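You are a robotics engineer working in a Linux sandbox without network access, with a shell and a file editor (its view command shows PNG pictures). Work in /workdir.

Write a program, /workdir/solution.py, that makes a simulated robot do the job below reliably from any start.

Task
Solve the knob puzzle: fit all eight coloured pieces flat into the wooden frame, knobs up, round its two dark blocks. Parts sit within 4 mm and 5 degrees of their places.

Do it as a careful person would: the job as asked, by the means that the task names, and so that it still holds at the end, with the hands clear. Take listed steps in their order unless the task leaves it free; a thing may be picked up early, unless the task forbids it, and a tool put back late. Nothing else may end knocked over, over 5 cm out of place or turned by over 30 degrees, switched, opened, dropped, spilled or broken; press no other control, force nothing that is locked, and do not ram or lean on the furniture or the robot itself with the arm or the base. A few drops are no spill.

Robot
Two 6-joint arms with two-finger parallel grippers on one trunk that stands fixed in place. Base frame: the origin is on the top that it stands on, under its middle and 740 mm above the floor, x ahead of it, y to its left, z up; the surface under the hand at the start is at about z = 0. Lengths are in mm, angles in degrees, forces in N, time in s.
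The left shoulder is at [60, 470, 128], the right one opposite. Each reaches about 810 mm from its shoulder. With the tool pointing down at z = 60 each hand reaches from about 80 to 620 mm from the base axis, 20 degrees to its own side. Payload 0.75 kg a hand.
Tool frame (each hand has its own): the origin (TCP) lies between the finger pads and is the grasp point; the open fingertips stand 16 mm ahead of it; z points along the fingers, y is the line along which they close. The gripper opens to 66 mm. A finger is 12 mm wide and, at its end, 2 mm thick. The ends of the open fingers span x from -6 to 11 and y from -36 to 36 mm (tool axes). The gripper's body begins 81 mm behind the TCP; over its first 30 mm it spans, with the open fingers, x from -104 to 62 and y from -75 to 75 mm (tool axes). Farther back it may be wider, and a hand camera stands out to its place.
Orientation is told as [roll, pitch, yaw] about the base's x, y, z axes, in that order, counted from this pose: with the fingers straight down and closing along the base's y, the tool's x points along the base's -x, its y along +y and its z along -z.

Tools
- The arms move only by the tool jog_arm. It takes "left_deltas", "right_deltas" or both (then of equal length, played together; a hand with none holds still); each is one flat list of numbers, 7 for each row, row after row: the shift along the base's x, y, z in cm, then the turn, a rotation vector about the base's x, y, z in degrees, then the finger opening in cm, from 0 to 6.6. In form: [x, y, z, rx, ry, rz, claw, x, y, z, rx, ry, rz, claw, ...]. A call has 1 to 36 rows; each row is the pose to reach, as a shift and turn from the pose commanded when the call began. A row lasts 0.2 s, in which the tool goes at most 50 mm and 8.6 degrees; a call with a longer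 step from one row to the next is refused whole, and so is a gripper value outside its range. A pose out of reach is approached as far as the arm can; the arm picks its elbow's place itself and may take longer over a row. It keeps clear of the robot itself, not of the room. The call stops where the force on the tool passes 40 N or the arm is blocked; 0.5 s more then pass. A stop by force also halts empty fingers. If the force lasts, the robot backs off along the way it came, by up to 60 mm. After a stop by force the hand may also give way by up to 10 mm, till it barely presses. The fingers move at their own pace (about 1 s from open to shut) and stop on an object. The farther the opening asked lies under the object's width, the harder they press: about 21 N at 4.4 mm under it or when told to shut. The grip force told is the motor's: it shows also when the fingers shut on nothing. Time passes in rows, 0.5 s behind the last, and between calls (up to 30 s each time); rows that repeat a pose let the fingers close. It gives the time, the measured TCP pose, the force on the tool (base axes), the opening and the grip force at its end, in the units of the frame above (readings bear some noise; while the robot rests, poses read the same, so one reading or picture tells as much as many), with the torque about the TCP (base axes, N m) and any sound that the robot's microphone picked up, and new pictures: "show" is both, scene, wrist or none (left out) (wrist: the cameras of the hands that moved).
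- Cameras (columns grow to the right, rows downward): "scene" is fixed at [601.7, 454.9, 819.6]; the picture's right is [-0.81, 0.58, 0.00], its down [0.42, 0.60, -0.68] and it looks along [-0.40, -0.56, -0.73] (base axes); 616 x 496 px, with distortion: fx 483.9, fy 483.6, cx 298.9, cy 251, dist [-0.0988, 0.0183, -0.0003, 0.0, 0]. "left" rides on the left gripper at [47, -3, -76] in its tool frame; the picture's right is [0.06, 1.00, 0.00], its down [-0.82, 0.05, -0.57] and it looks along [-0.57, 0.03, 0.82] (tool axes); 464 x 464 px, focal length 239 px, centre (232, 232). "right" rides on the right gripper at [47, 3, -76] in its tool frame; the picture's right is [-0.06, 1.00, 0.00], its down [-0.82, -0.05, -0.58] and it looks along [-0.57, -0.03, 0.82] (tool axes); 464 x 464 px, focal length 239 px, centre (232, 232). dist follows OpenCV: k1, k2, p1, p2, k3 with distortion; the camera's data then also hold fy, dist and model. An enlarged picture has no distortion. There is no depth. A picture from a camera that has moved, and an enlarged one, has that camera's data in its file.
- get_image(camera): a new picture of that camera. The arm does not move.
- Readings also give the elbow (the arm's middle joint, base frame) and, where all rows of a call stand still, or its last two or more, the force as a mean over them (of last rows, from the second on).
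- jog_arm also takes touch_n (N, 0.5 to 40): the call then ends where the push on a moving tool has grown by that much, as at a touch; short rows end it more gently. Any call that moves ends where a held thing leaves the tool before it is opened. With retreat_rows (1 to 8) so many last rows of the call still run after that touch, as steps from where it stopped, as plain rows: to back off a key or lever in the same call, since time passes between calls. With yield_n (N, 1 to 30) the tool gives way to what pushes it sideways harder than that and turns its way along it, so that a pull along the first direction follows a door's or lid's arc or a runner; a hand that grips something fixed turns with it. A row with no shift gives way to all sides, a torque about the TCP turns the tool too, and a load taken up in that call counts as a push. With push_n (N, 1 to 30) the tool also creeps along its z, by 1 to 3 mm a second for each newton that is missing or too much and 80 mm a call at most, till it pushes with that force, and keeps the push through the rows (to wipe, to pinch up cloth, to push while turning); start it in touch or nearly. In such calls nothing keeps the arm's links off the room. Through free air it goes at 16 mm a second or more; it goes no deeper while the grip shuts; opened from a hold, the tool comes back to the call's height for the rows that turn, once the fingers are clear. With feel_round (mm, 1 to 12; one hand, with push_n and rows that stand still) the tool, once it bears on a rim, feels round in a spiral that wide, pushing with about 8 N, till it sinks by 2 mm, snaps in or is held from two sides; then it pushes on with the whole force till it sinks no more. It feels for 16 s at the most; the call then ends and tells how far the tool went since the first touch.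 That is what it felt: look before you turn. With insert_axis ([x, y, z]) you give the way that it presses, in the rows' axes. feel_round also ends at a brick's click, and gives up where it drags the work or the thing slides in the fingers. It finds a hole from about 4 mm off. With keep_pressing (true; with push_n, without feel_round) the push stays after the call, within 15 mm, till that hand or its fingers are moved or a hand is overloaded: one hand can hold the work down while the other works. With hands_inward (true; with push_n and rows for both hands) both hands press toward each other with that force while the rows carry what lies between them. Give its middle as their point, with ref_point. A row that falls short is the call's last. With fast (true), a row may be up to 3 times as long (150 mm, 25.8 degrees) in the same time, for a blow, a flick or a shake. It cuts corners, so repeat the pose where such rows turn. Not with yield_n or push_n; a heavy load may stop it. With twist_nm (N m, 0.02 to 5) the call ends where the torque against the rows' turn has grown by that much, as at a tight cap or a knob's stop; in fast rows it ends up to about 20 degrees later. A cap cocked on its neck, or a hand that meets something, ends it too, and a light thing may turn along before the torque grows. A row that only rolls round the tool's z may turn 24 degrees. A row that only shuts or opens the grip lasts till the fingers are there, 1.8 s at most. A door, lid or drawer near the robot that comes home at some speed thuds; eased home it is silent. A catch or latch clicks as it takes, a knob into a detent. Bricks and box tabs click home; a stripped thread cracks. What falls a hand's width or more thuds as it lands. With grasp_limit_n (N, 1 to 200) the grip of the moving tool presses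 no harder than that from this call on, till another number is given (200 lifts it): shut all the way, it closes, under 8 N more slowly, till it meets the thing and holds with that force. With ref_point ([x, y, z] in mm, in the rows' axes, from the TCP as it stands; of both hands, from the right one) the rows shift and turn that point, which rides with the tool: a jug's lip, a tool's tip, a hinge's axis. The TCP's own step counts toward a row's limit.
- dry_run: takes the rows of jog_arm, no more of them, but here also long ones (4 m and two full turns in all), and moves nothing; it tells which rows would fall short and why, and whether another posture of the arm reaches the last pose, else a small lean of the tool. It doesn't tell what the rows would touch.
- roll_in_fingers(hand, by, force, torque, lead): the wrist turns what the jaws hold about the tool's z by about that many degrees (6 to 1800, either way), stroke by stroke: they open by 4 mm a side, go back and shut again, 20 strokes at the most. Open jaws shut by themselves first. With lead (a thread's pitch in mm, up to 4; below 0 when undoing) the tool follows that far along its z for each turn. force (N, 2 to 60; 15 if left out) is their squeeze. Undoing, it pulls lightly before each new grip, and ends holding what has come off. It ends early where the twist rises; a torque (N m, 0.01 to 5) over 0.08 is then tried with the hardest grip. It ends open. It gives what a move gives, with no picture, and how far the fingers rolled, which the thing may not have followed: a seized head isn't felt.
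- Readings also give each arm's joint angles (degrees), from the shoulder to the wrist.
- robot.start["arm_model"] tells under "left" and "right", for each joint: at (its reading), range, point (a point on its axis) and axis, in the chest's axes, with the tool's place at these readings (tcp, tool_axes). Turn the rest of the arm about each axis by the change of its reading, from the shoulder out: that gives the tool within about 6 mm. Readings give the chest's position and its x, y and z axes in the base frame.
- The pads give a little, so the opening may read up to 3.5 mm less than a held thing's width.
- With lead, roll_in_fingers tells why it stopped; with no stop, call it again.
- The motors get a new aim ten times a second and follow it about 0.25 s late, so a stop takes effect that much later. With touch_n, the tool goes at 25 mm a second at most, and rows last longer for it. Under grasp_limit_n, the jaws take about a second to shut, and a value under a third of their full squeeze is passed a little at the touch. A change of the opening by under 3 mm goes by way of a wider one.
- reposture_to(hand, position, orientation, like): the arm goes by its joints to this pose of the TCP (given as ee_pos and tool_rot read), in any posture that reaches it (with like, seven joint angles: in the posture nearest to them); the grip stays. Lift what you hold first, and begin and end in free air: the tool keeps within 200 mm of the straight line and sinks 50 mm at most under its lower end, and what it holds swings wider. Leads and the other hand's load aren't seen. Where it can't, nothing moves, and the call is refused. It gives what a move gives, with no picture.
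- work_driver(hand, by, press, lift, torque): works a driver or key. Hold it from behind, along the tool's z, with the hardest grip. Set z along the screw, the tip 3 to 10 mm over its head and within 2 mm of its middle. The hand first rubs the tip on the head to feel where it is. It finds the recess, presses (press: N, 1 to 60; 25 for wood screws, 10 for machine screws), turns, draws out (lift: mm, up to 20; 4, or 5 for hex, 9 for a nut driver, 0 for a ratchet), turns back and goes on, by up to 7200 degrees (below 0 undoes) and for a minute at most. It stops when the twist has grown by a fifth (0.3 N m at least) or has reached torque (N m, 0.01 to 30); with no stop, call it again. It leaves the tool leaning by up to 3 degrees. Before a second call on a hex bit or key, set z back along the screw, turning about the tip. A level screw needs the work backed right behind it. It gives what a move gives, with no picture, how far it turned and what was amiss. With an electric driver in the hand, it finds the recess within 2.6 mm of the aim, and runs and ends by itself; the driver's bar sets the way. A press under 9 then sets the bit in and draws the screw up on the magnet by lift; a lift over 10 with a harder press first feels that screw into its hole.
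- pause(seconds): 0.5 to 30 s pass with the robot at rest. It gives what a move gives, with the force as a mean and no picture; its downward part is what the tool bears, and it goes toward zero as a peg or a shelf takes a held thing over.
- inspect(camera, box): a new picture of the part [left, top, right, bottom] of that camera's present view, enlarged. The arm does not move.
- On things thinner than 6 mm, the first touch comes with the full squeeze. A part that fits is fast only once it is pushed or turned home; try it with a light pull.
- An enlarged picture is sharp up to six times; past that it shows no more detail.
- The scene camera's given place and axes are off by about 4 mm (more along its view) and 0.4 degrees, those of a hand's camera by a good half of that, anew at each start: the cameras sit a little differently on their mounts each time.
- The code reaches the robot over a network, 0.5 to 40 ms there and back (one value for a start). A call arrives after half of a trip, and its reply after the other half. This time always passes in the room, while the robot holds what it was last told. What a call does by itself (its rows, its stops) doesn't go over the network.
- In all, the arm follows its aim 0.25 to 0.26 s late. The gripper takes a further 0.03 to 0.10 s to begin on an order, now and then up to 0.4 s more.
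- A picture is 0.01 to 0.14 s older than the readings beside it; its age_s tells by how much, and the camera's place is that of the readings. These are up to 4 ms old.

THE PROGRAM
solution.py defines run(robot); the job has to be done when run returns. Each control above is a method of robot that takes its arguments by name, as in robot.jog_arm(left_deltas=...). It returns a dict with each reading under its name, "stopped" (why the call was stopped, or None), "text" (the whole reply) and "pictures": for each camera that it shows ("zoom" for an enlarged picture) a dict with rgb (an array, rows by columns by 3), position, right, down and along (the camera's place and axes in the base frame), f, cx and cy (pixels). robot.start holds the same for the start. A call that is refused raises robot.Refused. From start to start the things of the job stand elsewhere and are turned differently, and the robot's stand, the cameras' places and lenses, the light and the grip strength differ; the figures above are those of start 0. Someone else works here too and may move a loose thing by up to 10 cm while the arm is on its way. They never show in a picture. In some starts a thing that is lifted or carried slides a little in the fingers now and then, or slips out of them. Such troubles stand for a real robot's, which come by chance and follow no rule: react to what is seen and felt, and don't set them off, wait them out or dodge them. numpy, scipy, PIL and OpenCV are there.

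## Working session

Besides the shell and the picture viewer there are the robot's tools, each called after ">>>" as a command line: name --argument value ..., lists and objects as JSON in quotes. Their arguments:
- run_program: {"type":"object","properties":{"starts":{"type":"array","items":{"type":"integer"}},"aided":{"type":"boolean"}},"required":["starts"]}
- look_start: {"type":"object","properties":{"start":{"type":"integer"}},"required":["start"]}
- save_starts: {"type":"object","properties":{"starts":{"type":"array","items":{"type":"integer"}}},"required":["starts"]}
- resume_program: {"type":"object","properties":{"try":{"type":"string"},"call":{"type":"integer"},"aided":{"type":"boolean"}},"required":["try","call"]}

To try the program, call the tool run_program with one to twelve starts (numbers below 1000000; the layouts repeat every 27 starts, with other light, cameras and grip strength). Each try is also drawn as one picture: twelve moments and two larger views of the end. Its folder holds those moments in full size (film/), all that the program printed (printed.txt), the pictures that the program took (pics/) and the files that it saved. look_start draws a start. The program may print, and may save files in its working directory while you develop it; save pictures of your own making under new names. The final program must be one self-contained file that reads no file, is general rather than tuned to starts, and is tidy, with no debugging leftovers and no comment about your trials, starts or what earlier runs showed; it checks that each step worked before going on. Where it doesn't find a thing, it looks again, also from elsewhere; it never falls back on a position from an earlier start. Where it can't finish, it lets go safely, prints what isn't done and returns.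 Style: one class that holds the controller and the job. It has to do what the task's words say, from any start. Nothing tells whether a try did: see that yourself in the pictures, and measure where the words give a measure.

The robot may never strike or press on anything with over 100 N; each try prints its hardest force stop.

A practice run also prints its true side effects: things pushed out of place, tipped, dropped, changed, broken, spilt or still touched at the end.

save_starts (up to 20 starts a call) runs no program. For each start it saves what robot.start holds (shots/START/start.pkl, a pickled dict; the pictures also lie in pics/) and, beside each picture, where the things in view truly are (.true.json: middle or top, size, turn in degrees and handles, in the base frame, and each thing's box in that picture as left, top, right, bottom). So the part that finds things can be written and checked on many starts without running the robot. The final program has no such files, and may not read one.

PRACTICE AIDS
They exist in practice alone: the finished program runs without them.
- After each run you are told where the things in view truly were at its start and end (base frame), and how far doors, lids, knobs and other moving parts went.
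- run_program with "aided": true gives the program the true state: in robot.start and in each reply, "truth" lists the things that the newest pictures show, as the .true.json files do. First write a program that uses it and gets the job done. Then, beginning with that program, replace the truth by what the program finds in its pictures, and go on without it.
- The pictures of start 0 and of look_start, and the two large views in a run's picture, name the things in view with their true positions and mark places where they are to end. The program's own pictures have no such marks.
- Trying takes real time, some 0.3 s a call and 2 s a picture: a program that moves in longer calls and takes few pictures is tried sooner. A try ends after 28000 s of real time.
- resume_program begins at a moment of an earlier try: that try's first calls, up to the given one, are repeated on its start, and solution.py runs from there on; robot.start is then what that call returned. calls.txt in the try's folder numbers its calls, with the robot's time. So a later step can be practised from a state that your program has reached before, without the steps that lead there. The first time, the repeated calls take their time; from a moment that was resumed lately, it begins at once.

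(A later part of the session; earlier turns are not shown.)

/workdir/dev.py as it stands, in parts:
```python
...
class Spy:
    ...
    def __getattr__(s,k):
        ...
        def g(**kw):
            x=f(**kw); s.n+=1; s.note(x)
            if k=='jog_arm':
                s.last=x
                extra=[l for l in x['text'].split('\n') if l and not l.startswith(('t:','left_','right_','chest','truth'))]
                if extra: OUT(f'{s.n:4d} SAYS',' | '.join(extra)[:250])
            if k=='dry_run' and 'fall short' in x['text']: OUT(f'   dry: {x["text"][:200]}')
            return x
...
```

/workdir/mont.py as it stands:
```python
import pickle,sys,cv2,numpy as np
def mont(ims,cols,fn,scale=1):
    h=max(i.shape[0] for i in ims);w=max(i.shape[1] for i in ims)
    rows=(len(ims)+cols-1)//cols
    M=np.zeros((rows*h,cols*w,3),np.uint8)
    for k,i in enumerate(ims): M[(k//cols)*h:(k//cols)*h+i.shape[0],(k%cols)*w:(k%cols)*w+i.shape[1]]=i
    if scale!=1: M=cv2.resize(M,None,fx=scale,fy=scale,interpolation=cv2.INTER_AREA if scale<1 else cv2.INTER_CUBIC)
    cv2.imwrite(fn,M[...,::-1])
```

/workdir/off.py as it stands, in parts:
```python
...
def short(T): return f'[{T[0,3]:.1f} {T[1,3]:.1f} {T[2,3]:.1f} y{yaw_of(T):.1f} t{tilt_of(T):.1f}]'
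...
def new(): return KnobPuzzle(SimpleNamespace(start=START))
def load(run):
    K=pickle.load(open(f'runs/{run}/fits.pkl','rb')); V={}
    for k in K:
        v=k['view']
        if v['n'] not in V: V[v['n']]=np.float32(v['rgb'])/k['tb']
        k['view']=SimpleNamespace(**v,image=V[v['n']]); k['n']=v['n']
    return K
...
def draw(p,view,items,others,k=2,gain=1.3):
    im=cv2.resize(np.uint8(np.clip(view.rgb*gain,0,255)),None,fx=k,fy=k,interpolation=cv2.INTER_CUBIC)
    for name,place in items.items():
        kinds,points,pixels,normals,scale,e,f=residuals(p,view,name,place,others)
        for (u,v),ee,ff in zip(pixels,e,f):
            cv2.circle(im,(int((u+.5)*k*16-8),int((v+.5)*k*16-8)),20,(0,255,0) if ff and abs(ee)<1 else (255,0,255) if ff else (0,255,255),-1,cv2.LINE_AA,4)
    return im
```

```bash
cd /workdir; printf "import sys; sys.path.insert(0,'/workdir')\nfrom dev import run\n" > solution.py
```

```text
(no output)
```

>>> run_program --starts '[3,2,10,11,21,26]' --aided true

```text
start 3: the program ran to its end; ended at 883 s after 686 calls; force stops 0; side effects: none; picture: runs/019_start3/film.png
truly, at the start (base frame, mm): wooden puzzle frame middle [365.0, -190.0, 9.0], turned -90.0 degrees; red puzzle piece middle [409.0, 98.0, 16.0], turned 55.0 degrees; blue puzzle piece middle [507.0, -351.0, 16.0], turned 158.0 degrees; yellow puzzle piece middle [369.0, -355.0, 16.0], turned 42.0 degrees; green puzzle piece middle [412.0, -22.0, 16.0], turned -178.0 degrees; orange puzzle piece middle [270.0, -359.0, 16.0], turned -165.0 degrees; pink puzzle piece middle [557.0, -161.0, 16.0], turned 19.0 degrees; purple puzzle piece middle [243.0, -506.0, 16.0], turned -61.0 degrees; white puzzle piece middle [265.0, 79.0, 16.0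], turned 123.0 degrees; brown capacitor middle [361.0, 211.0, 29.0], turned -90.0 degrees; green terminal block middle [413.0, 213.0, 20.0], turned -90.0 degrees; yellow fuse middle [361.0, 247.0, 19.0], turned -90.0 degrees; green terminal block middle [413.0, 255.0, 20.0], turned -90.0 degrees; pink parts holder middle [385.0, 255.0, 8.0], turned -90.0 degrees; blue fuse middle [361.0, 275.0, 19.0], turned -90.0 degrees; red fuse middle [361.0, 303.0, 19.0], turned -90.0 degrees
truly, at the end (base frame, mm): wooden puzzle frame middle [366.0, -190.0, 9.0], turned -90.0 degrees; red puzzle piece middle [326.0, -229.0, 26.0], turned -91.0 degrees; blue puzzle piece middle [387.0, -200.0, 26.0], turned -91.0 degrees; yellow puzzle piece middle [396.0, -240.0, 26.0], turned -91.0 degrees; green puzzle piece middle [327.0, -159.0, 26.0], turned -90.0 degrees; orange puzzle piece middle [397.0, -170.0, 26.0], turned -90.0 degrees; pink puzzle piece middle [357.0, -230.0, 26.0], turned -90.0 degrees; purple puzzle piece middle [387.0, -139.0, 26.0], turned -90.0 degrees; white puzzle piece middle [357.0, -169.0, 26.0], turned -90.0 degrees; red fuse middle [361.0, 303.0, 19.0], turned -90.0 degrees; blue fuse middle [361.0, 275.0, 19.0], turned -90.0 degrees; yellow fuse middle [361.0, 247.0, 19.0], turned -90.0 degrees; green terminal block middle [413.0, 297.0, 20.0], turned -90.0 degrees; brown capacitor middle [361.0, 211.0, 29.0], turned -90.0 degrees; pink parts holder middle [385.0, 255.0, 8.0], turned -90.0 degrees; green terminal block middle [413.0, 255.0, 20.0], turned -90.0 degrees
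Looking again, since the blue piece was lost from sight.
Looking again, since the frame is not where it was.
All eight pieces are seated.
seated 8 calls 686

start 2: the program ran to its end; ended at 1102 s after 910 calls; force stops 0; side effects: none; picture: runs/019_start2/film.png
truly, at the start (base frame, mm): wooden puzzle frame middle [346.0, -352.0, 9.0], turned 102.0 degrees; red puzzle piece middle [192.0, -328.0, 16.0], turned 140.0 degrees; blue puzzle piece middle [493.0, -186.0, 16.0], turned -24.0 degrees; yellow puzzle piece middle [585.0, -407.0, 16.0], turned -108.0 degrees; green puzzle piece middle [143.0, 0.0, 16.0], turned 67.0 degrees; orange puzzle piece middle [413.0, -84.0, 16.0], turned 119.0 degrees; pink puzzle piece middle [244.0, -184.0, 16.0], turned -12.0 degrees; purple puzzle piece middle [184.0, -581.0, 16.0], turned -65.0 degrees; white puzzle piece middle [290.0, -11.0, 16.0], turned -117.0 degrees; purple stepper driver middle [415.0, 549.0, 12.0], turned -180.0 degrees; black relay middle [335.0, 580.0, 18.0], turned -96.0 degrees; control board leaflet middle [614.0, 390.0, 133.0], turned -90.0 degrees; purple stepper driver middle [415.0, 607.0, 12.0], turned 95.0 degrees; black relay middle [335.0, 655.0, 18.0], turned 2.0 degrees; purple stepper driver middle [415.0, 665.0, 12.0], turned -86.0 degrees; blue processor module middle [263.0, 615.0, 10.0], turned -2.0 degrees
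truly, at the end (base frame, mm): wooden puzzle frame middle [346.0, -352.0, 9.0], turned 102.0 degrees; red puzzle piece middle [377.0, -304.0, 26.0], turned 102.0 degrees; blue puzzle piece middle [326.0, -346.0, 26.0], turned 102.0 degrees; yellow puzzle piece middle [306.0, -309.0, 26.0], turned 102.0 degrees; green puzzle piece middle [392.0, -372.0, 26.0], turned 102.0 degrees; orange puzzle piece middle [322.0, -378.0, 26.0], turned 103.0 degrees; pink puzzle piece middle [349.0, -310.0, 26.0], turned 102.0 degrees; purple puzzle piece middle [339.0, -405.0, 26.0], turned 102.0 degrees; white puzzle piece middle [361.0, -369.0, 26.0], turned 102.0 degrees; red fuse middle [361.0, 203.0, 19.0], turned -90.0 degrees; black relay middle [335.0, 580.0, 18.0], turned -96.0 degrees; blue fuse middle [361.0, 175.0, 19.0], turned -90.0 degrees; blue processor module middle [263.0, 615.0, 10.0], turned -2.0 degrees; green terminal block middle [413.0, 197.0, 20.0], turned -90.0 degrees; purple stepper driver middle [415.0, 549.0, 12.0], turned -180.0 degrees; yellow fuse middle [361.0, 147.0, 19.0], turned -90.0 degrees
Looking again, since the purple piece is not seen in the fingers.
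All eight pieces are seated.
seated 8 calls 910

start 10: the program ran to its end; ended at 1068 s after 811 calls; force stops 0; side effects: none; picture: runs/019_start10/film.png
truly, at the start (base frame, mm): wooden puzzle frame middle [521.0, -178.0, 9.0], turned 77.0 degrees; red puzzle piece middle [241.0, 1.0, 16.0], turned -40.0 degrees; blue puzzle piece middle [571.0, -353.0, 16.0], turned -83.0 degrees; yellow puzzle piece middle [297.0, -437.0, 16.0], turned 80.0 degrees; green puzzle piece middle [223.0, -174.0, 16.0], turned 46.0 degrees; orange puzzle piece middle [318.0, -282.0, 16.0], turned 100.0 degrees; pink puzzle piece middle [321.0, -115.0, 16.0], turned 33.0 degrees; purple puzzle piece middle [215.0, -372.0, 16.0], turned 86.0 degrees; white puzzle piece middle [512.0, 48.0, 16.0], turned 143.0 degrees; brown capacitor middle [361.0, 211.0, 29.0], turned -90.0 degrees; green terminal block middle [413.0, 213.0, 20.0], turned -90.0 degrees; yellow fuse middle [361.0, 247.0, 19.0], turned -90.0 degrees; green terminal block middle [413.0, 255.0, 20.0], turned -90.0 degrees; pink parts holder middle [385.0, 255.0, 8.0], turned -90.0 degrees; blue fuse middle [361.0, 275.0, 19.0], turned -90.0 degrees; red fuse middle [361.0, 303.0, 19.0], turned -90.0 degrees
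truly, at the end (base frame, mm): wooden puzzle frame middle [521.0, -177.0, 9.0], turned 77.0 degrees; red puzzle piece middle [569.0, -148.0, 26.0], turned 77.0 degrees; blue puzzle piece middle [503.0, -163.0, 26.0], turned 76.0 degrees; yellow puzzle piece middle [504.0, -121.0, 26.0], turned 77.0 degrees; green puzzle piece middle [553.0, -216.0, 26.0], turned 77.0 degrees; orange puzzle piece middle [487.0, -189.0, 26.0], turned 76.0 degrees; pink puzzle piece middle [540.0, -141.0, 26.0], turned 76.0 degrees; purple puzzle piece middle [491.0, -222.0, 26.0], turned 76.0 degrees; white puzzle piece middle [527.0, -199.0, 26.0], turned 76.0 degrees; red fuse middle [361.0, 303.0, 19.0], turned -90.0 degrees; blue fuse middle [361.0, 275.0, 19.0], turned -90.0 degrees; yellow fuse middle [361.0, 247.0, 19.0], turned -90.0 degrees; green terminal block middle [413.0, 297.0, 20.0], turned -90.0 degrees; brown capacitor middle [361.0, 211.0, 29.0], turned -90.0 degrees; pink parts holder middle [385.0, 255.0, 8.0], turned -90.0 degrees; green terminal block middle [413.0, 255.0, 20.0], turned -90.0 degrees
Looking again, since the pink piece does not go in.
Looking again, since the frame is not where it was.
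Looking again, since the frame is not where it was.
All eight pieces are seated.
seated 8 calls 811

start 11: the program ran to its end; ended at 1273 s after 986 calls; force stops 0; side effects: none; picture: runs/019_start11/film.png
truly, at the start (base frame, mm): wooden puzzle frame middle [533.0, -235.0, 9.0], turned 93.0 degrees; red puzzle piece middle [497.0, 4.0, 16.0], turned 131.0 degrees; blue puzzle piece middle [471.0, -435.0, 16.0], turned -168.0 degrees; yellow puzzle piece middle [293.0, -40.0, 16.0], turned 178.0 degrees; green puzzle piece middle [607.0, 18.0, 16.0], turned -173.0 degrees; orange puzzle piece middle [240.0, -314.0, 16.0], turned 108.0 degrees; pink puzzle piece middle [116.0, 6.0, 16.0], turned 5.0 degrees; purple puzzle piece middle [371.0, -235.0, 16.0], turned -27.0 degrees; white puzzle piece middle [412.0, 118.0, 16.0], turned -57.0 degrees; brown capacitor middle [361.0, 211.0, 29.0], turned -90.0 degrees; green terminal block middle [413.0, 213.0, 20.0], turned -90.0 degrees; yellow fuse middle [361.0, 247.0, 19.0], turned -90.0 degrees; green terminal block middle [413.0, 255.0, 20.0], turned -90.0 degrees; pink parts holder middle [385.0, 255.0, 8.0], turned -90.0 degrees; blue fuse middle [361.0, 275.0, 19.0], turned -90.0 degrees; red fuse middle [361.0, 303.0, 19.0], turned -90.0 degrees
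truly, at the end (base frame, mm): wooden puzzle frame middle [533.0, -235.0, 9.0], turned 93.0 degrees; red puzzle piece middle [571.0, -193.0, 26.0], turned 92.0 degrees; blue puzzle piece middle [514.0, -227.0, 26.0], turned 92.0 degrees; yellow puzzle piece middle [501.0, -186.0, 26.0], turned 93.0 degrees; green puzzle piece middle [575.0, -263.0, 26.0], turned 93.0 degrees; orange puzzle piece middle [504.0, -257.0, 26.0], turned 92.0 degrees; pink puzzle piece middle [542.0, -194.0, 26.0], turned 92.0 degrees; purple puzzle piece middle [515.0, -287.0, 26.0], turned 92.0 degrees; white puzzle piece middle [545.0, -255.0, 26.0], turned 92.0 degrees; red fuse middle [361.0, 303.0, 19.0], turned -90.0 degrees; blue fuse middle [361.0, 275.0, 19.0], turned -90.0 degrees; yellow fuse middle [361.0, 247.0, 19.0], turned -90.0 degrees; green terminal block middle [413.0, 297.0, 20.0], turned -90.0 degrees; brown capacitor middle [361.0, 211.0, 29.0], turned -90.0 degrees; pink parts holder middle [385.0, 255.0, 8.0], turned -90.0 degrees; green terminal block middle [413.0, 255.0, 20.0], turned -90.0 degrees
Looking again, since the frame is not where it was.
Looking again, since the frame is not where it was.
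Looking again, since the frame is not where it was.
Looking again, since the frame is not where it was.
Looking again, since the frame is not where it was.
Looking again, since the frame is not where it was.
Looking again, since the frame is not where it was.
Looking again, since the frame is not where it was.
Looking again, since the frame is not where it was.
Looking again, since the frame is not where it was.
Looking again, since the frame is not where it was.
Looking again, since the frame is not where it was.
Looking again, since the frame is not where it was.
Looking again, since the frame is not where it was.
Looking again, since the frame is not where it was.
Looking again, since the frame is not where it was.
Looking again, since the frame is not where it was.
Looking again, since the frame is not where it was.
Looking again, since the frame is not where it was.
Looking again, since the frame is not where it was.
Not done: seating unchecked.
seated 8 calls 986

start 21: the program ran to its end; ended at 750 s after 601 calls; force stops 0; side effects: none; picture: runs/019_start21/film.png
truly, at the start (base frame, mm): wooden puzzle frame middle [498.0, -319.0, 9.0], turned 124.0 degrees; red puzzle piece middle [307.0, -194.0, 16.0], turned -10.0 degrees; blue puzzle piece middle [342.0, -347.0, 16.0], turned 169.0 degrees; yellow puzzle piece middle [236.0, -280.0, 16.0], turned -26.0 degrees; green puzzle piece middle [390.0, -87.0, 16.0], turned 129.0 degrees; orange puzzle piece middle [501.0, -492.0, 16.0], turned 40.0 degrees; pink puzzle piece middle [174.0, -117.0, 16.0], turned 122.0 degrees; purple puzzle piece middle [225.0, -426.0, 16.0], turned 118.0 degrees; white puzzle piece middle [623.0, -64.0, 16.0], turned -104.0 degrees; control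 board leaflet middle [614.0, 440.0, 133.0], turned -90.0 degrees; purple stepper driver middle [415.0, 599.0, 12.0], turned -180.0 degrees; black relay middle [335.0, 630.0, 18.0], turned -96.0 degrees; purple stepper driver middle [415.0, 657.0, 12.0], turned 95.0 degrees; red fuse middle [361.0, 253.0, 19.0], turned -90.0 degrees; green terminal block middle [413.0, 247.0, 20.0], turned -90.0 degrees; black relay middle [335.0, 705.0, 18.0], turned 2.0 degrees
truly, at the end (base frame, mm): wooden puzzle frame middle [499.0, -319.0, 9.0], turned 124.0 degrees; red puzzle piece middle [510.0, -263.0, 26.0], turned 123.0 degrees; blue puzzle piece middle [477.0, -321.0, 26.0], turned 124.0 degrees; yellow puzzle piece middle [446.0, -294.0, 26.0], turned 124.0 degrees; green puzzle piece middle [549.0, -321.0, 26.0], turned 124.0 degrees; orange puzzle piece middle [485.0, -351.0, 26.0], turned 124.0 degrees; pink puzzle piece middle [484.0, -280.0, 26.0], turned 124.0 degrees; purple puzzle piece middle [510.0, -372.0, 26.0], turned 124.0 degrees; white puzzle piece middle [519.0, -330.0, 26.0], turned 123.0 degrees; red fuse middle [361.0, 253.0, 19.0], turned -90.0 degrees; blue fuse middle [361.0, 225.0, 19.0], turned -90.0 degrees; green terminal block middle [413.0, 247.0, 20.0], turned -90.0 degrees; yellow fuse middle [361.0, 197.0, 19.0], turned -90.0 degrees; pink parts holder middle [385.0, 205.0, 8.0], turned -90.0 degrees; brown capacitor middle [361.0, 161.0, 29.0], turned -90.0 degrees; green terminal block middle [413.0, 205.0, 20.0], turned -90.0 degrees
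All eight pieces are seated.
seated 8 calls 601

start 26: the program ran to its end; ended at 1071 s after 798 calls; force stops 0; side effects: none; picture: runs/019_start26/film.png
truly, at the start (base frame, mm): wooden puzzle frame middle [219.0, -261.0, 9.0], turned -23.0 degrees; red puzzle piece middle [311.0, -17.0, 16.0], turned -23.0 degrees; blue puzzle piece middle [263.0, -435.0, 16.0], turned -115.0 degrees; yellow puzzle piece middle [497.0, -307.0, 16.0], turned 31.0 degrees; green puzzle piece middle [361.0, 77.0, 16.0], turned -56.0 degrees; orange puzzle piece middle [511.0, -452.0, 16.0], turned -180.0 degrees; pink puzzle piece middle [409.0, -184.0, 16.0], turned -44.0 degrees; purple puzzle piece middle [375.0, -510.0, 16.0], turned -177.0 degrees; white puzzle piece middle [522.0, -65.0, 16.0], turned -26.0 degrees; control board leaflet middle [614.0, 490.0, 133.0], turned -90.0 degrees; red fuse middle [361.0, 303.0, 19.0], turned -90.0 degrees; green terminal block middle [413.0, 297.0, 20.0], turned -90.0 degrees; purple stepper driver middle [415.0, 649.0, 12.0], turned -180.0 degrees; blue fuse middle [361.0, 275.0, 19.0], turned -90.0 degrees; green terminal block middle [413.0, 255.0, 20.0], turned -90.0 degrees; black relay middle [335.0, 680.0, 18.0], turned -96.0 degrees
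truly, at the end (base frame, mm): wooden puzzle frame middle [219.0, -259.0, 9.0], turned -24.0 degrees; red puzzle piece middle [240.0, -312.0, 26.0], turned -24.0 degrees; blue puzzle piece middle [236.0, -244.0, 26.0], turned -24.0 degrees; yellow puzzle piece middle [278.0, -252.0, 26.0], turned -24.0 degrees; green puzzle piece middle [176.0, -284.0, 26.0], turned -24.0 degrees; orange puzzle piece middle [213.0, -223.0, 26.0], turned -24.0 degrees; pink puzzle piece middle [252.0, -285.0, 26.0], turned -24.0 degrees; purple puzzle piece middle [181.0, -221.0, 26.0], turned -24.0 degrees; white puzzle piece middle [196.0, -260.0, 26.0], turned -24.0 degrees; red fuse middle [361.0, 303.0, 19.0], turned -90.0 degrees; blue fuse middle [361.0, 275.0, 19.0], turned -90.0 degrees; yellow fuse middle [361.0, 247.0, 19.0], turned -90.0 degrees; green terminal block middle [413.0, 297.0, 20.0], turned -90.0 degrees; brown capacitor middle [361.0, 211.0, 29.0], turned -90.0 degrees; pink parts holder middle [385.0, 255.0, 8.0], turned -90.0 degrees; green terminal block middle [413.0, 255.0, 20.0], turned -90.0 degrees
Looking again, since the frame is not where it was.
Looking again, since the frame is not where it was.
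Looking again, since the frame is not where it was.
Looking again, since the frame is not where it was.
All eight pieces are seated.
seated 8 calls 798
```

```bash
cd /workdir; cp main.py v1.py; for s in 3 2 10 26; do echo "=== $s"; grep -B4 "TROUBLE" runs/019_start$s/dev.txt | cut -c1-190; done; echo == 11; grep -B4 -m2 TROUBLE runs/019_start11/dev.txt | cut -c1-190; grep -h "UNSEATED\|SAYS\|dry" runs/019*/dev.txt | cut -c1-200 | head -30
```

```text
=== 3
 136 SAYS right joints allow a turn about the tool's z of: [200.0, -140.0]
 138     pick blue [377.6 -180.5 12.1 y-92.4 t16.3] sh0.73 n60 sc52 FREE 1.24 t16.3 TRUE[ 376.5 -187.5  -93. ] z10 t0
 139 SAYS right joints allow a turn about the tool's z of: [210.0, -130.0]
 141     pick blue [374.3 -176.8 13.7 y-95.4 t23.5] sh0.48 n31 sc29 FREE 1.40 t23.5 TRUE[ 376.5 -187.5  -93. ] z10 t0
 141 TROUBLE RuntimeError('the blue piece was lost from sight')
--
 357 SAYS right joints allow a turn about the tool's z of: [180.0, -160.0]
 358 SAYS right joints allow a turn about the tool's z of: [220.0, -120.0]
 360     check_grip red [318.0 -224.6 61.1 y-89.7 t0.8] sh0.98 n45 sc43 near 1.03 t0.9 TRUE[ 315.  -234.7  -92. ] z57 t1
 360     fit line_up [368.7 -190.6 2.7 y-89.1 t0.1] sh0.27 n76 sc73 [0.59, 0.41, 0.55]
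 360 TROUBLE RuntimeError('the frame is not where it was')
=== 2
 412 SAYS right joints allow a turn about the tool's z of: [50.0, -290.0]
 413 SAYS right joints allow a turn about the tool's z of: [50.0, -290.0]
 414 SAYS right joints allow a turn about the tool's z of: [50.0, -290.0]
 416     check_grip purple [327.6 -419.7 9.0 y101.2 t5.8] sh0.40 n26 sc26 near 0.96 t5.5 TRUE[ 329.3 -416.9  102. ] z10 t1
 416 TROUBLE RuntimeError('the purple piece is not seen in the fingers')
=== 10
 136 SAYS right joints allow a turn about the tool's z of: [320.0, -20.0]
 137 SAYS right joints allow a turn about the tool's z of: [320.0, -20.0]
 137   LOWER pink 10.5 (-0.6 0.2 9.8 F-1) (-0.2 -0.0 10.2 F-0) (0.9 -0.3 10.4 F3) (1.0 -0.7 10.5 F2)
 138 SAYS right joints allow a turn about the tool's z of: [320.0, -20.0]
 138 TROUBLE RuntimeError('the pink piece does not go in')
--
 211 SAYS right joints allow a turn about the tool's z of: [180.0, -170.0]
 212 SAYS right joints allow a turn about the tool's z of: [180.0, -170.0]
 214     check_grip yellow [507.0 -127.4 47.8 y78.6 t0.3] sh0.95 n35 sc33 near 1.02 t1.3 TRUE[ 503.8 -130.7   77. ] z50 t4
 214     fit line_up [525.4 -173.1 -1.8 y77.7 t0.0] sh0.36 n50 sc44 [0.23, 0.2, 0.37]
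 214 TROUBLE RuntimeError('the frame is not where it was')
--
 379 SAYS right joints allow a turn about the tool's z of: [130.0, -210.0]
 381 SAYS right joints allow a turn about the tool's z of: [110.0, -240.0]
 383     check_grip purple [481.6 -228.2 50.3 y77.6 t0.4] sh1.00 n44 sc42 near 1.00 t1.3 TRUE[ 485.6 -225.9   74. ] z60 t3
 383     fit line_up [516.0 -177.1 -3.0 y80.3 t0.1] sh0.32 n82 sc81 [0.48, 0.63, 1.84]
 383 TROUBLE RuntimeError('the frame is not where it was')
=== 26
 561 SAYS right joints allow a turn about the tool's z of: [120.0, -220.0]
 562 SAYS right joints allow a turn about the tool's z of: [120.0, -220.0]
 564 SAYS right joints allow a turn about the tool's z of: [40.0, -300.0]
 566   locate right frame None TRUE[ 219. -259.  -24.] z0 t0
 566 TROUBLE RuntimeError('the frame is not where it was')
--
 638 OVERVIEW [216.5 -259.2 2.8 y-24.1 t0.0] [-3.8 -0.  -0. ] -2.6 [ 49.7   1.5 -75.8] {0: 736, 1: 590} seated 8 bias [-0.0, 0.17, 0.06, 0.07, 0.04, -0.1] drag [ 0.1  0.   0.  -0.1  0.2 -0.4
 639 SAYS right joints allow a turn about the tool's z of: [200.0, -150.0]
 641 SAYS right joints allow a turn about the tool's z of: [290.0, -60.0]
 643   locate right frame None TRUE[ 219. -259.  -24.] z0 t0
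 643 TROUBLE RuntimeError('the frame is not where it was')
--
 711 SAYS right joints allow a turn about the tool's z of: [170.0, -170.0]
 713 SAYS right joints allow a turn about the tool's z of: [290.0, -50.0]
 714 SAYS right joints allow a turn about the tool's z of: [290.0, -50.0]
 716   locate right frame None TRUE[ 219. -259.  -24.] z0 t0
 716 TROUBLE RuntimeError('the frame is not where it was')
--
 721   locate scene frame [212.4 -257.7 -0.6 y-24.1 t1.0] sh0.72 n515 sc464 TRUE[ 219. -259.  -24.] z0 t0
 722 SAYS right joints allow a turn about the tool's z of: [170.0, -170.0]
 724 SAYS right joints allow a turn about the tool's z of: [140.0, -200.0]
 726   locate right frame None TRUE[ 219. -259.  -24.] z0 t0
 726 TROUBLE RuntimeError('the frame is not where it was')
== 11
 655 OVERVIEW [535.1 -239.0 0.4 y93.0 t0.0] [-0.2 -1.4  0. ] -1.1 [ 45.8   4.  -73.8] {0: 752, 1: 606} seated 8 bias [-0.01, -0.24, 0.19, 0.03, -0.15, -0.02] drag [-0.3  0.   0.2 -0.2 -0.7  
 656 SAYS right joints allow a turn about the tool's z of: [180.0, -170.0]
 658 SAYS right joints allow a turn about the tool's z of: [180.0, -160.0]
 660   locate right frame None TRUE[ 533. -235.   93.] z0 t0
 660 TROUBLE RuntimeError('the frame is not where it was')
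--
 672 OVERVIEW [534.7 -238.6 0.3 y93.0 t0.0] [-0.1 -1.3  0. ] -1.1 [ 45.8   4.  -73.8] {0: 752, 1: 606} seated 8 bias [-0.05, 0.05, -0.01, 0.02, -0.03, -0.09] drag [-0.1 -0.2  0.3  0.2 -0.7  
 673 SAYS right joints allow a turn about the tool's z of: [160.0, -180.0]
 675 SAYS right joints allow a turn about the tool's z of: [150.0, -190.0]
 677   locate right frame None TRUE[ 533. -235.   93.] z0 t0
 677 TROUBLE RuntimeError('the frame is not where it was')
   2 SAYS left joints allow a turn about the tool's z of: [170.0, -170.0]
   5 SAYS right joints allow a turn about the tool's z of: [170.0, -170.0]
  17 SAYS right joints allow a turn about the tool's z of: [170.0, -170.0]
  19 SAYS right joints allow a turn about the tool's z of: [150.0, -190.0]
  25 SAYS right joints allow a turn about the tool's z of: [150.0, -190.0]
  27 SAYS right joints allow a turn about the tool's z of: [230.0, -110.0]
  30 SAYS right joints allow a turn about the tool's z of: [230.0, -110.0]
  33 SAYS right joints allow a turn about the tool's z of: [230.0, -110.0]
  34 SAYS right joints allow a turn about the tool's z of: [230.0, -110.0]
  37 SAYS right joints allow a turn about the tool's z of: [230.0, -110.0]
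  38 SAYS right joints allow a turn about the tool's z of: [230.0, -110.0]
  41 SAYS right joints allow a turn about the tool's z of: [230.0, -110.0]
  42 SAYS right joints allow a turn about the tool's z of: [240.0, -110.0]
  44 SAYS right joints allow a turn about the tool's z of: [140.0, -210.0]
  45 SAYS right joints allow a turn about the tool's z of: [40.0, -300.0]
  46 SAYS right joints allow a turn about the tool's z of: [40.0, -300.0]
  49 SAYS right joints allow a turn about the tool's z of: [40.0, -300.0]
  50 SAYS right joints allow a turn about the tool's z of: [40.0, -300.0]
  53 SAYS right joints allow a turn about the tool's z of: [40.0, -300.0]
  54 SAYS right joints allow a turn about the tool's z of: [40.0, -300.0]
  57 SAYS right joints allow a turn about the tool's z of: [40.0, -300.0]
  58 SAYS right joints allow a turn about the tool's z of: [40.0, -300.0]
  59 SAYS right joints allow a turn about the tool's z of: [40.0, -300.0]
  60 SAYS right joints allow a turn about the tool's z of: [40.0, -300.0]
  61 SAYS right joints allow a turn about the tool's z of: [40.0, -300.0]
  62 SAYS right joints allow a turn about the tool's z of: [40.0, -300.0]
  63 SAYS right joints allow a turn about the tool's z of: [40.0, -300.0]
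  64 SAYS right joints allow a turn about the tool's z of: [40.0, -300.0]
  65 SAYS right joints allow a turn about the tool's z of: [40.0, -300.0]
  66 SAYS right joints allow a turn about the tool's z of: [40.0, -300.0]
```

```bash
cd /workdir; for s in 3 2 10 11 21 26; do echo "=== $s"; grep "PLAN\|LOWER" runs/019_start$s/dev.txt | awk '/PLAN/{printf "\n%s %s %s %s L%s %s:", $1,$3,$4,$5,$7,$8} /LOWER/{printf " %s", $4}'; echo; done; grep -h "settle 0.5" runs/019*/dev.txt | awk '{print $4}' | sort -n | uniq -c | tr '\n' ';'
```

```text
=== 3

24 yellow right 228 L0 True: -0.5
79 blue right 240 L0 True: 0.3
130 blue right 168 L0 True:
162 blue right 120 L0 True: -2.0
212 orange right 120 L10 True: 0.4
265 purple right 180 L10 True: 6.0 11.5 0.6
336 red right 204 L28 True: 0.7
403 pink right 228 L20 True: 12.4 1.2
468 orange right 168 L0 True: -0.3
519 white right 144 L10 True: -0.5
572 green right 24 L10 True: 2.9
623 red right 264 L0 True: -0.5
=== 2

26 red right 240 L0 True: -0.1
77 pink right 336 L0 True: -1.0
132 yellow right 228 L0 True: -1.1
182 blue right 168 L0 True: -1.3
234 orange right 168 L0 True: -1.3
296 purple right 48 L0 True: -5.6
349 red right 288 L0 True: -0.3
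400 purple right 156 L0 True: 1.9
455 green right 348 L0 True: 6.4 0.1
519 orange right 120 L0 True: -0.4
573 green right 264 L0 True: 3.6
619 orange right 72 L0 True: 0.0
669 purple right 252 L0 True: -0.3
744 white right 240 L0 True: -0.6
801 orange right 24 L0 True: -4.0
852 blue right 252 L0 True: -0.7
=== 10

24 red right 180 L20 True: -0.3
84 pink right 120 L20 True: 13.0 11.3 10.5 9.9
189 yellow right 324 L-10 True: 0.5
260 blue right 180 L10 True: 0.3
311 orange right 168 L0 True: -0.9
361 purple right 240 L28 True: -5.0
427 green right 156 L10 True: 4.2
485 white left 24 L28 False: 0.1
523 white right 156 L0 True: 6.7 1.2
588 pink right 168 L20 True: -0.3
649 yellow right 120 L10 True: 0.9
702 red right 120 L28 True: 1.9
751 purple right 108 L0 True: 0.5
=== 11

24 pink right 60 L10 True: 0.7
76 yellow right 204 L0 True: -0.3
128 blue right 252 L0 True: 4.3
178 orange right 264 L10 True: -1.1
232 purple right 156 L0 True: 6.4 4.2
299 red right 84 L28 True: 1.1
356 white left 0 L0 False: 3.7
392 white right 156 L0 True: 0.8
444 blue right 168 L0 True: -0.3
497 green left 324 L35 False: 5.2
535 green right 84 L10 True: -0.5
595 blue right 300 L0 True: 8.5 -0.0
=== 21

24 red right 300 L0 True: -0.8
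75 pink right 156 L0 True: 0.5
126 yellow right 204 L0 True: 0.3
177 blue right 168 L0 True: -0.3
229 orange right 168 L0 True: -0.2
283 purple right 252 L0 True: 0.1
332 red right 240 L0 True: 1.6
385 green right 24 L0 True: -0.3
434 red right 192 L0 True: -0.4
487 white right 312 L35 False:
494 white right 132 L-42 False: 4.9
529 white right 240 L0 True: 10.1 0.6
=== 26

24 red right 348 L20 True: 6.3 -5.7
85 pink right 60 L10 True: -2.4
136 yellow right 228 L0 True: -0.5
186 blue right 132 L10 True: 1.2
236 orange right 240 L0 True: -0.9
288 purple right 252 L28 False: -0.9
321 purple right 108 L0 True: -4.8
373 purple right 156 L10 True: 1.1
428 white right 228 L20 False: 2.6
460 white right 96 L10 True: -7.6
513 green right 348 L28 True: -6.4
587 orange right 108 L0 True: -6.2
656 blue right 72 L10 True: -3.0
739 blue right 12 L10 True: 1.5
     16 0;     27 1;     11 2;      7 3;      8 4;      4 5;      4 6;      1 7;
```

```bash
cd /workdir; sed -i "s/'chest','truth'))\]/'chest','truth')) and 'joints allow' not in l]/" dev.py; sed -i '/joints allow a turn[^|]*$/d' runs/019*/dev.txt; grep  "UNSEATED\|SAYS\|dry" runs/019*/dev.txt | cut -c10-200 | sed 's/dev.txt://' | head -60; echo; grep -h "    seat " runs/019*/dev.txt | awk '{n[$3]++; for(i=1;i<=NF;i++) if($i~/^sh/){v=substr($i,3); s[$3]+=v; if(!($3 in m)||v<m[$3]) m[$3]=v}} END{for(k in n) print k,n[k],s[k]/n[k],m[k]}'
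```

```text
start10/ 701     UNSEATED red [0.6 -0.8 0.0 y-1.2 t0.0] sh0.57 n42 sc36 free [0.0 -0.7 2.8 y-1.1 t5.4] 1.50 TRUE[ 578.7 -150.4   76. ] z10 t0
start11/ 443     UNSEATED blue [0.7 0.2 0.0 y-1.0 t0.0] sh0.85 n58 sc52 free [0.8 -0.4 3.7 y-0.6 t4.1] 1.31 TRUE[ 523.3 -234.6   92. ] z10 t0
start11/ 594     UNSEATED blue [0.8 0.8 0.0 y-0.9 t0.0] sh0.80 n32 sc32 free [-2.4 2.0 4.0 y-1.2 t1.5] 1.21 TRUE[ 523.3 -235.6   92. ] z10 t0
start2/  25     UNSEATED white [0.0 0.0 0.0 y0.0 t0.0] sh0.00 n0 sc0 free [0.0 0.0 -0.0 y0.0 t0.0] 0.00 TRUE[ 299.1    6.8 -117. ] z0 t0
start2/  76     UNSEATED white [0.0 0.0 0.0 y-0.0 t0.0] sh0.00 n0 sc0 free [0.0 -0.0 0.0 y-0.0 t0.0] 0.00 TRUE[ 299.1    6.8 -117. ] z0 t0
start2/ 131     UNSEATED white [0.0 0.0 0.0 y-0.0 t0.0] sh0.00 n0 sc0 free [-0.0 -0.0 0.0 y-0.0 t0.0] 0.00 TRUE[ 299.1    6.8 -117. ] z0 t0
start2/ 181     UNSEATED white [0.0 0.0 0.0 y-0.0 t0.0] sh0.00 n0 sc0 free [0.0 0.0 -0.0 y-0.0 t0.0] 0.00 TRUE[ 299.1    6.8 -117. ] z0 t0
start2/ 233     UNSEATED white [0.0 0.0 0.0 y-0.0 t0.0] sh0.00 n0 sc0 free [0.0 0.0 0.0 y-0.0 t0.0] 0.00 TRUE[ 299.1    6.8 -117. ] z0 t0
start2/ 285     UNSEATED white [0.0 0.0 0.0 y-0.0 t0.0] sh0.00 n0 sc0 free [-0.0 0.0 0.0 y-0.0 t0.0] 0.00 TRUE[ 299.1    6.8 -117. ] z0 t0
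start2/   dry: right hand would fall short: row 21 (row 21: the arm would meet the robot's body; short by 48.0 mm and 0.0 degrees; no clear posture reaches the last pose from here; it
start2/   dry: right hand would fall short: row 19 (row 19: the arm would meet the robot's body; short by 56.0 mm and 0.0 degrees; no clear posture reaches the last pose from here; it
start2/   dry: right hand would fall short: row 17 (row 17: the arm would meet the robot's body; short by 56.0 mm and 0.0 degrees; no clear posture reaches the last pose from here; it
start2/   dry: right hand would fall short: row 19 (row 19: the arm would meet the robot's body; short by 42.0 mm and 0.0 degrees; no clear posture reaches the last pose from here; it
start2/   dry: right hand would fall short: row 20 (row 20: the arm would meet the robot's body; short by 9.0 mm and 0.0 degrees; no clear posture reaches the last pose from here; it 
start2/   dry: right hand would fall short: row 18 (row 18: the arm would meet the robot's body; short by 60.0 mm and 0.0 degrees; no clear posture reaches the last pose from here; it
start2/   dry: right hand would fall short: row 23 (row 23: the arm would meet the robot's body; short by 36.0 mm and 0.0 degrees; no clear posture reaches the last pose from here; it
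start2/   dry: right hand would fall short: row 16 (row 16: the arm would meet the robot's body; short by 51.0 mm and 0.0 degrees; no clear posture reaches the last pose from here; it
start2/   dry: right hand would fall short: row 16 (row 16: the arm would meet the robot's body; short by 59.0 mm and 0.0 degrees; no clear posture reaches the last pose from here; it
start2/   dry: right hand would fall short: row 16 (row 16: the arm would meet the robot's body; short by 54.0 mm and 0.0 degrees; no clear posture reaches the last pose from here; it
start2/ 348     UNSEATED red [0.4 -1.8 0.0 y0.3 t0.0] sh0.64 n53 sc48 free [0.6 -1.5 1.7 y-0.2 t8.9] 1.21 TRUE[ 386.8 -301.9  102. ] z10 t0
start2/ 348     UNSEATED white [0.0 0.0 0.0 y-0.0 t0.0] sh0.00 n0 sc0 free [0.0 -0.0 0.0 y-0.0 t0.0] 0.00 TRUE[ 299.1    6.8 -117. ] z0 t0
start2/ 399     UNSEATED purple [-0.9 0.3 -0.0 y0.4 t0.0] sh0.50 n41 sc38 free [-2.5 0.2 -0.3 y0.3 t9.0] 1.64 TRUE[ 329.3 -417.9  102. ] z10 t0
start2/ 399     UNSEATED white [0.0 0.0 0.0 y-0.0 t0.0] sh0.00 n0 sc0 free [0.0 0.0 -0.0 y-0.0 t0.0] 0.00 TRUE[ 299.1    6.8 -117. ] z0 t0
start2/ 454     UNSEATED white [0.0 0.0 0.0 y0.0 t0.0] sh0.00 n0 sc0 free [0.0 0.0 0.0 y0.0 t0.0] 0.00 TRUE[ 299.1    6.8 -117. ] z0 t0
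start2/ 518     UNSEATED orange [2.2 0.1 -0.0 y0.2 t0.0] sh0.43 n36 sc35 free [2.8 1.1 -3.4 y0.4 t5.9] 1.55 TRUE[ 301.4 -380.2  102. ] z10 t0
start2/ 518     UNSEATED white [0.0 0.0 0.0 y0.0 t0.0] sh0.00 n0 sc0 free [0.0 0.0 0.0 y0.0 t0.0] 0.00 TRUE[ 299.1    6.8 -117. ] z0 t0
start2/ 572     UNSEATED red [0.9 -0.3 0.0 y0.2 t0.0] sh0.53 n48 sc45 free [1.9 0.2 3.5 y0.4 t5.4] 1.23 TRUE[ 386.8 -301.9  102. ] z10 t0
start2/ 572     UNSEATED white [0.0 0.0 0.0 y0.0 t0.0] sh0.00 n0 sc0 free [0.0 -0.0 0.0 y0.0 t0.0] 0.00 TRUE[ 299.1    6.8 -117. ] z0 t0
start2/ 572     UNSEATED green [-0.3 -0.7 0.0 y-0.0 t0.0] sh0.66 n55 sc53 free [0.9 -1.0 8.1 y-0.1 t8.9] 1.21 TRUE[ 399.7 -361.1  102. ] z10 t0
start2/ 618     UNSEATED orange [-1.2 -2.8 -0.0 y2.1 t0.0] sh1.00 n80 sc71 free [-1.4 -2.9 -1.6 y2.2 t0.8] 1.07 TRUE[ 304.6 -382.8  104. ] z10 t0
start2/ 618     UNSEATED white [0.0 0.0 0.0 y0.0 t0.0] sh0.00 n0 sc0 free [0.0 0.0 0.0 y0.0 t0.0] 0.00 TRUE[ 299.1    6.8 -117. ] z0 t0
start2/ 668     UNSEATED white [0.0 0.0 0.0 y0.0 t0.0] sh0.00 n0 sc0 free [0.0 0.0 0.0 y0.0 t0.0] 0.00 TRUE[ 299.1    6.8 -117. ] z0 t0
start2/ 717     UNSEATED white [0.0 0.0 0.0 y-0.0 t0.0] sh0.00 n0 sc0 free [0.0 0.0 0.0 y-0.0 t0.0] 0.00 TRUE[ 299.1    6.8 -117. ] z0 t0
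start2/ 800     UNSEATED orange [0.4 0.4 -0.0 y0.1 t0.0] sh0.66 n23 sc24 free [2.2 1.1 2.2 y0.2 t3.1] 1.37 TRUE[ 301.4 -381.2  102. ] z10 t0
start2/ 800     UNSEATED purple [0.2 -0.2 -0.0 y0.9 t0.0] sh0.48 n27 sc27 free [0.3 -1.1 0.0 y-0.3 t2.1] 1.16 TRUE[ 329.5 -416.   103. ] z10 t0
start2/ 851     UNSEATED blue [-0.0 -0.7 -0.0 y-0.4 t0.0] sh0.69 n33 sc31 free [-1.0 -1.4 2.9 y0.7 t2.2] 1.46 TRUE[ 336.9 -353.7  102. ] z10 t0
start21/   dry: right hand would fall short: row 9 (row 9: the arm would meet the robot's body; short by 28.0 mm and 0.0 degrees; no clear posture reaches the last pose from here; it 
start21/   dry: right hand would fall short: row 9 (row 9: the arm would meet the robot's body; short by 28.0 mm and 0.0 degrees; no clear posture reaches the last pose from here; it 
start21/   dry: right hand would fall short: row 9 (row 9: the arm would meet the robot's body; short by 23.0 mm and 0.0 degrees; no clear posture reaches the last pose from here; it 
start21/ 331     UNSEATED red [-0.0 -0.6 -0.0 y-0.1 t0.0] sh0.57 n25 sc25 free [0.4 1.6 4.5 y-0.1 t1.0] 1.48 TRUE[ 518.3 -257.4  124. ] z10 t0
start21/ 433     UNSEATED red [0.3 -0.4 0.0 y-0.6 t0.0] sh0.37 n24 sc25 free [-0.7 -0.7 3.3 y-0.6 t6.0] 1.66 TRUE[ 518.4 -257.6  123. ] z10 t0
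start26/ 372     UNSEATED purple [0.5 0.7 0.0 y-1.7 t0.0] sh0.47 n34 sc33 free [0.0 1.1 -1.2 y-2.5 t2.4] 1.12 TRUE[ 177.2 -209.7  -25. ] z10 t0
start26/ 427     UNSEATED purple [-0.7 0.8 0.0 y-0.1 t0.0] sh0.43 n38 sc34 free [-0.7 0.8 0.1 y-0.9 t2.9] 1.16 TRUE[ 175.9 -207.8  -24. ] z10 t0
start26/ 586     UNSEATED orange [1.2 1.0 -0.0 y-0.3 t0.0] sh0.54 n35 sc36 free [-2.9 1.8 4.9 y0.0 t1.0] 1.67 TRUE[ 223.1 -205.7  -24. ] z10 t0
start26/ 655     UNSEATED blue [0.6 -0.6 0.0 y-1.5 t0.0] sh0.75 n57 sc52 free [1.1 -0.6 1.9 y-0.5 t6.1] 1.27 TRUE[ 223.7 -250.8  -25. ] z10 t0
start26/ 738     UNSEATED blue [-0.0 -0.4 -0.0 y0.0 t0.0] sh0.68 n52 sc49 free [-0.4 -0.7 3.2 y0.5 t3.7] 1.25 TRUE[ 223.8 -250.1  -24. ] z10 t0
start3/ 129     UNSEATED blue [-2.3 1.2 -0.0 y-3.0 t0.0] sh0.89 n81 sc70 free [-3.0 0.9 -1.4 y-3.2 t2.6] 1.10 TRUE[ 376.5 -187.5  -93. ] z10 t0
start3/ 161     UNSEATED blue [-2.2 1.4 0.0 y-3.3 t0.0] sh0.87 n79 sc72 free [-2.4 2.3 -2.5 y-3.8 t2.2] 1.04 TRUE[ 376.5 -187.5  -93. ] z10 t0
start3/ 467     UNSEATED orange [1.6 0.6 -0.0 y-0.4 t0.0] sh0.69 n47 sc43 free [2.3 0.8 2.0 y-0.1 t4.2] 1.29 TRUE[ 416. -170.  -90.] z10 t0
start3/ 467     UNSEATED purple [2.0 0.1 -0.0 y-0.2 t0.0] sh0.43 n38 sc37 free [0.8 -0.1 -2.5 y0.9 t2.6] 1.20 TRUE[ 396. -131.  -90.] z10 t0

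orange 73 0.826164 0.55
purple 56 0.783214 0.57
red 80 0.748 0.52
yellow 85 0.889765 0.61
white 50 0.8672 0.66
pink 83 0.814096 0.51
green 53 0.913585 0.61
blue 79 0.831139 0.63
```

```bash
cd /workdir; cat > t12.py <<'E'
from off import *
import sys
p=new(); ims=[]; cache={}
for spec in sys.argv[1:]:
    run,n,name,*c=spec.split(':')
    if run not in cache: cache={run:load(run)}
    K=[k for k in cache[run] if k['n']==int(n) and k['name']==name and (not c or k['caller']==c[0])]
    k=K[0] if c or len(K)<3 else max(K,key=lambda k:k['fit'].share*k['fit'].score); p.seated=k['seated']; v=k['view']
    print(spec,k['caller'],short(k['fit'].place),k['fit'].share,v.size)
    im=draw(p,v,{name:k['fit'].place},k['others'],k=2)
    s=620/max(im.shape[:2]); im=cv2.resize(im,None,fx=s,fy=s,interpolation=cv2.INTER_AREA); o=np.zeros((620,620,3),np.uint8); o[:im.shape[0],:im.shape[1]]=im; ims.append(o)
while len(ims)%2 and len(ims)>1: ims.append(ims[0]*0)
cv2.imwrite('pics/m.png',(np.vstack([np.hstack(ims[i:i+2]) for i in range(0,len(ims),2)]) if len(ims)>1 else ims[0])[...,::-1])
E
python3 t12.py 019_start21:433:red:seat_of 019_start2:518:orange:seat_of 019_start26:427:purple:seat_of 019_start3:467:purple:seat_of
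```

```text
019_start21:433:red:seat_of seat_of [518.3 -259.3 11.8 y122.6 t0.0] 0.36923076923076925 [464 464]
019_start2:518:orange:seat_of seat_of [300.0 -377.3 12.1 y101.9 t0.0] 0.43373493975903615 [464 464]
019_start26:427:purple:seat_of seat_of [172.7 -206.3 12.7 y-24.0 t0.0] 0.42696629213483145 [464 464]
019_start3:467:purple:seat_of seat_of [397.0 -125.8 11.5 y-89.7 t0.0] 0.4318181818181818 [464 464]
```

View /workdir/pics/m.png

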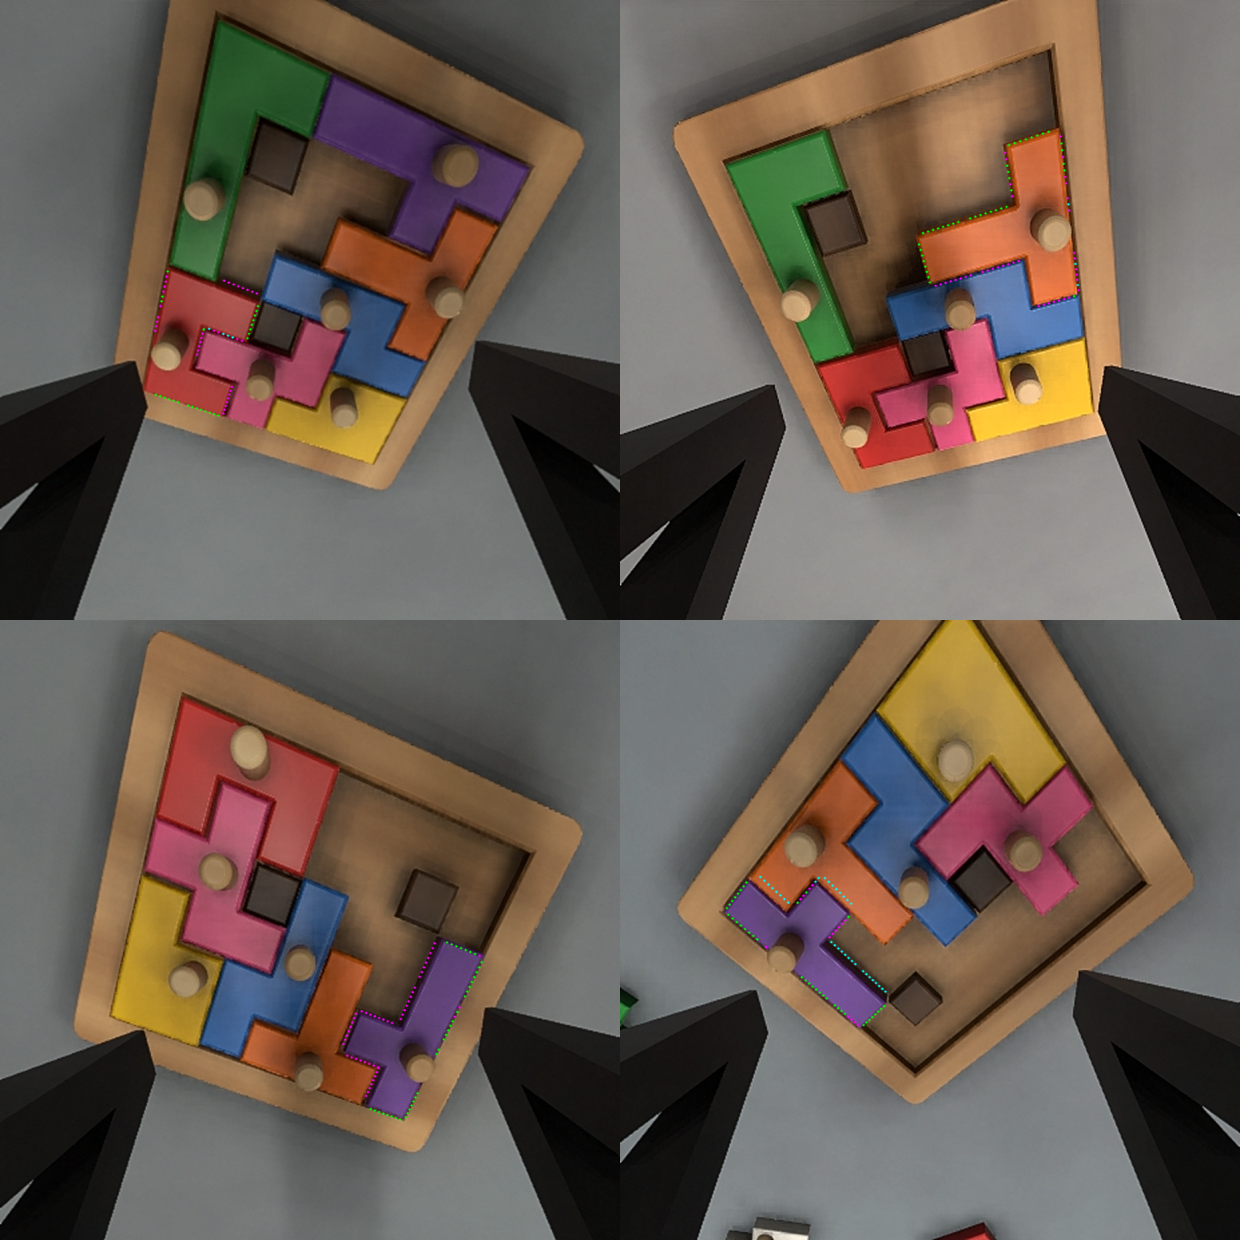

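```bash
cd /workdir; cat > t13.py <<'E'
from off import *
import matplotlib; matplotlib.use('Agg'); import matplotlib.pyplot as plt
E
python3 -c "import matplotlib" ; python3 - <<'E'
from off import *
ims=[]
for run,n,box in (('019_start21',433,(90,170,250,330)),('019_start2',518,(200,110,360,270)),('019_start26',427,(220,220,380,380)),('019_start11',594,(140,120,300,280))):
    k=[k for k in load(run) if k['n']==n][0]; im=k['view'].rgb[box[1]:box[3],box[0]:box[2]]
    ims.append(cv2.resize(np.uint8(255*(np.float32(im)/255*1.3).clip(0,1)**.8),None,fx=3.5,fy=3.5,interpolation=cv2.INTER_CUBIC))
cv2.imwrite('pics/m.png',np.vstack([np.hstack(ims[:2]),np.hstack(ims[2:])])[...,::-1])
E
```

```text
Traceback (most recent call last):
  File "<string>", line 1, in <module>
    import matplotlib
ModuleNotFoundError: No module named 'matplotlib'
```

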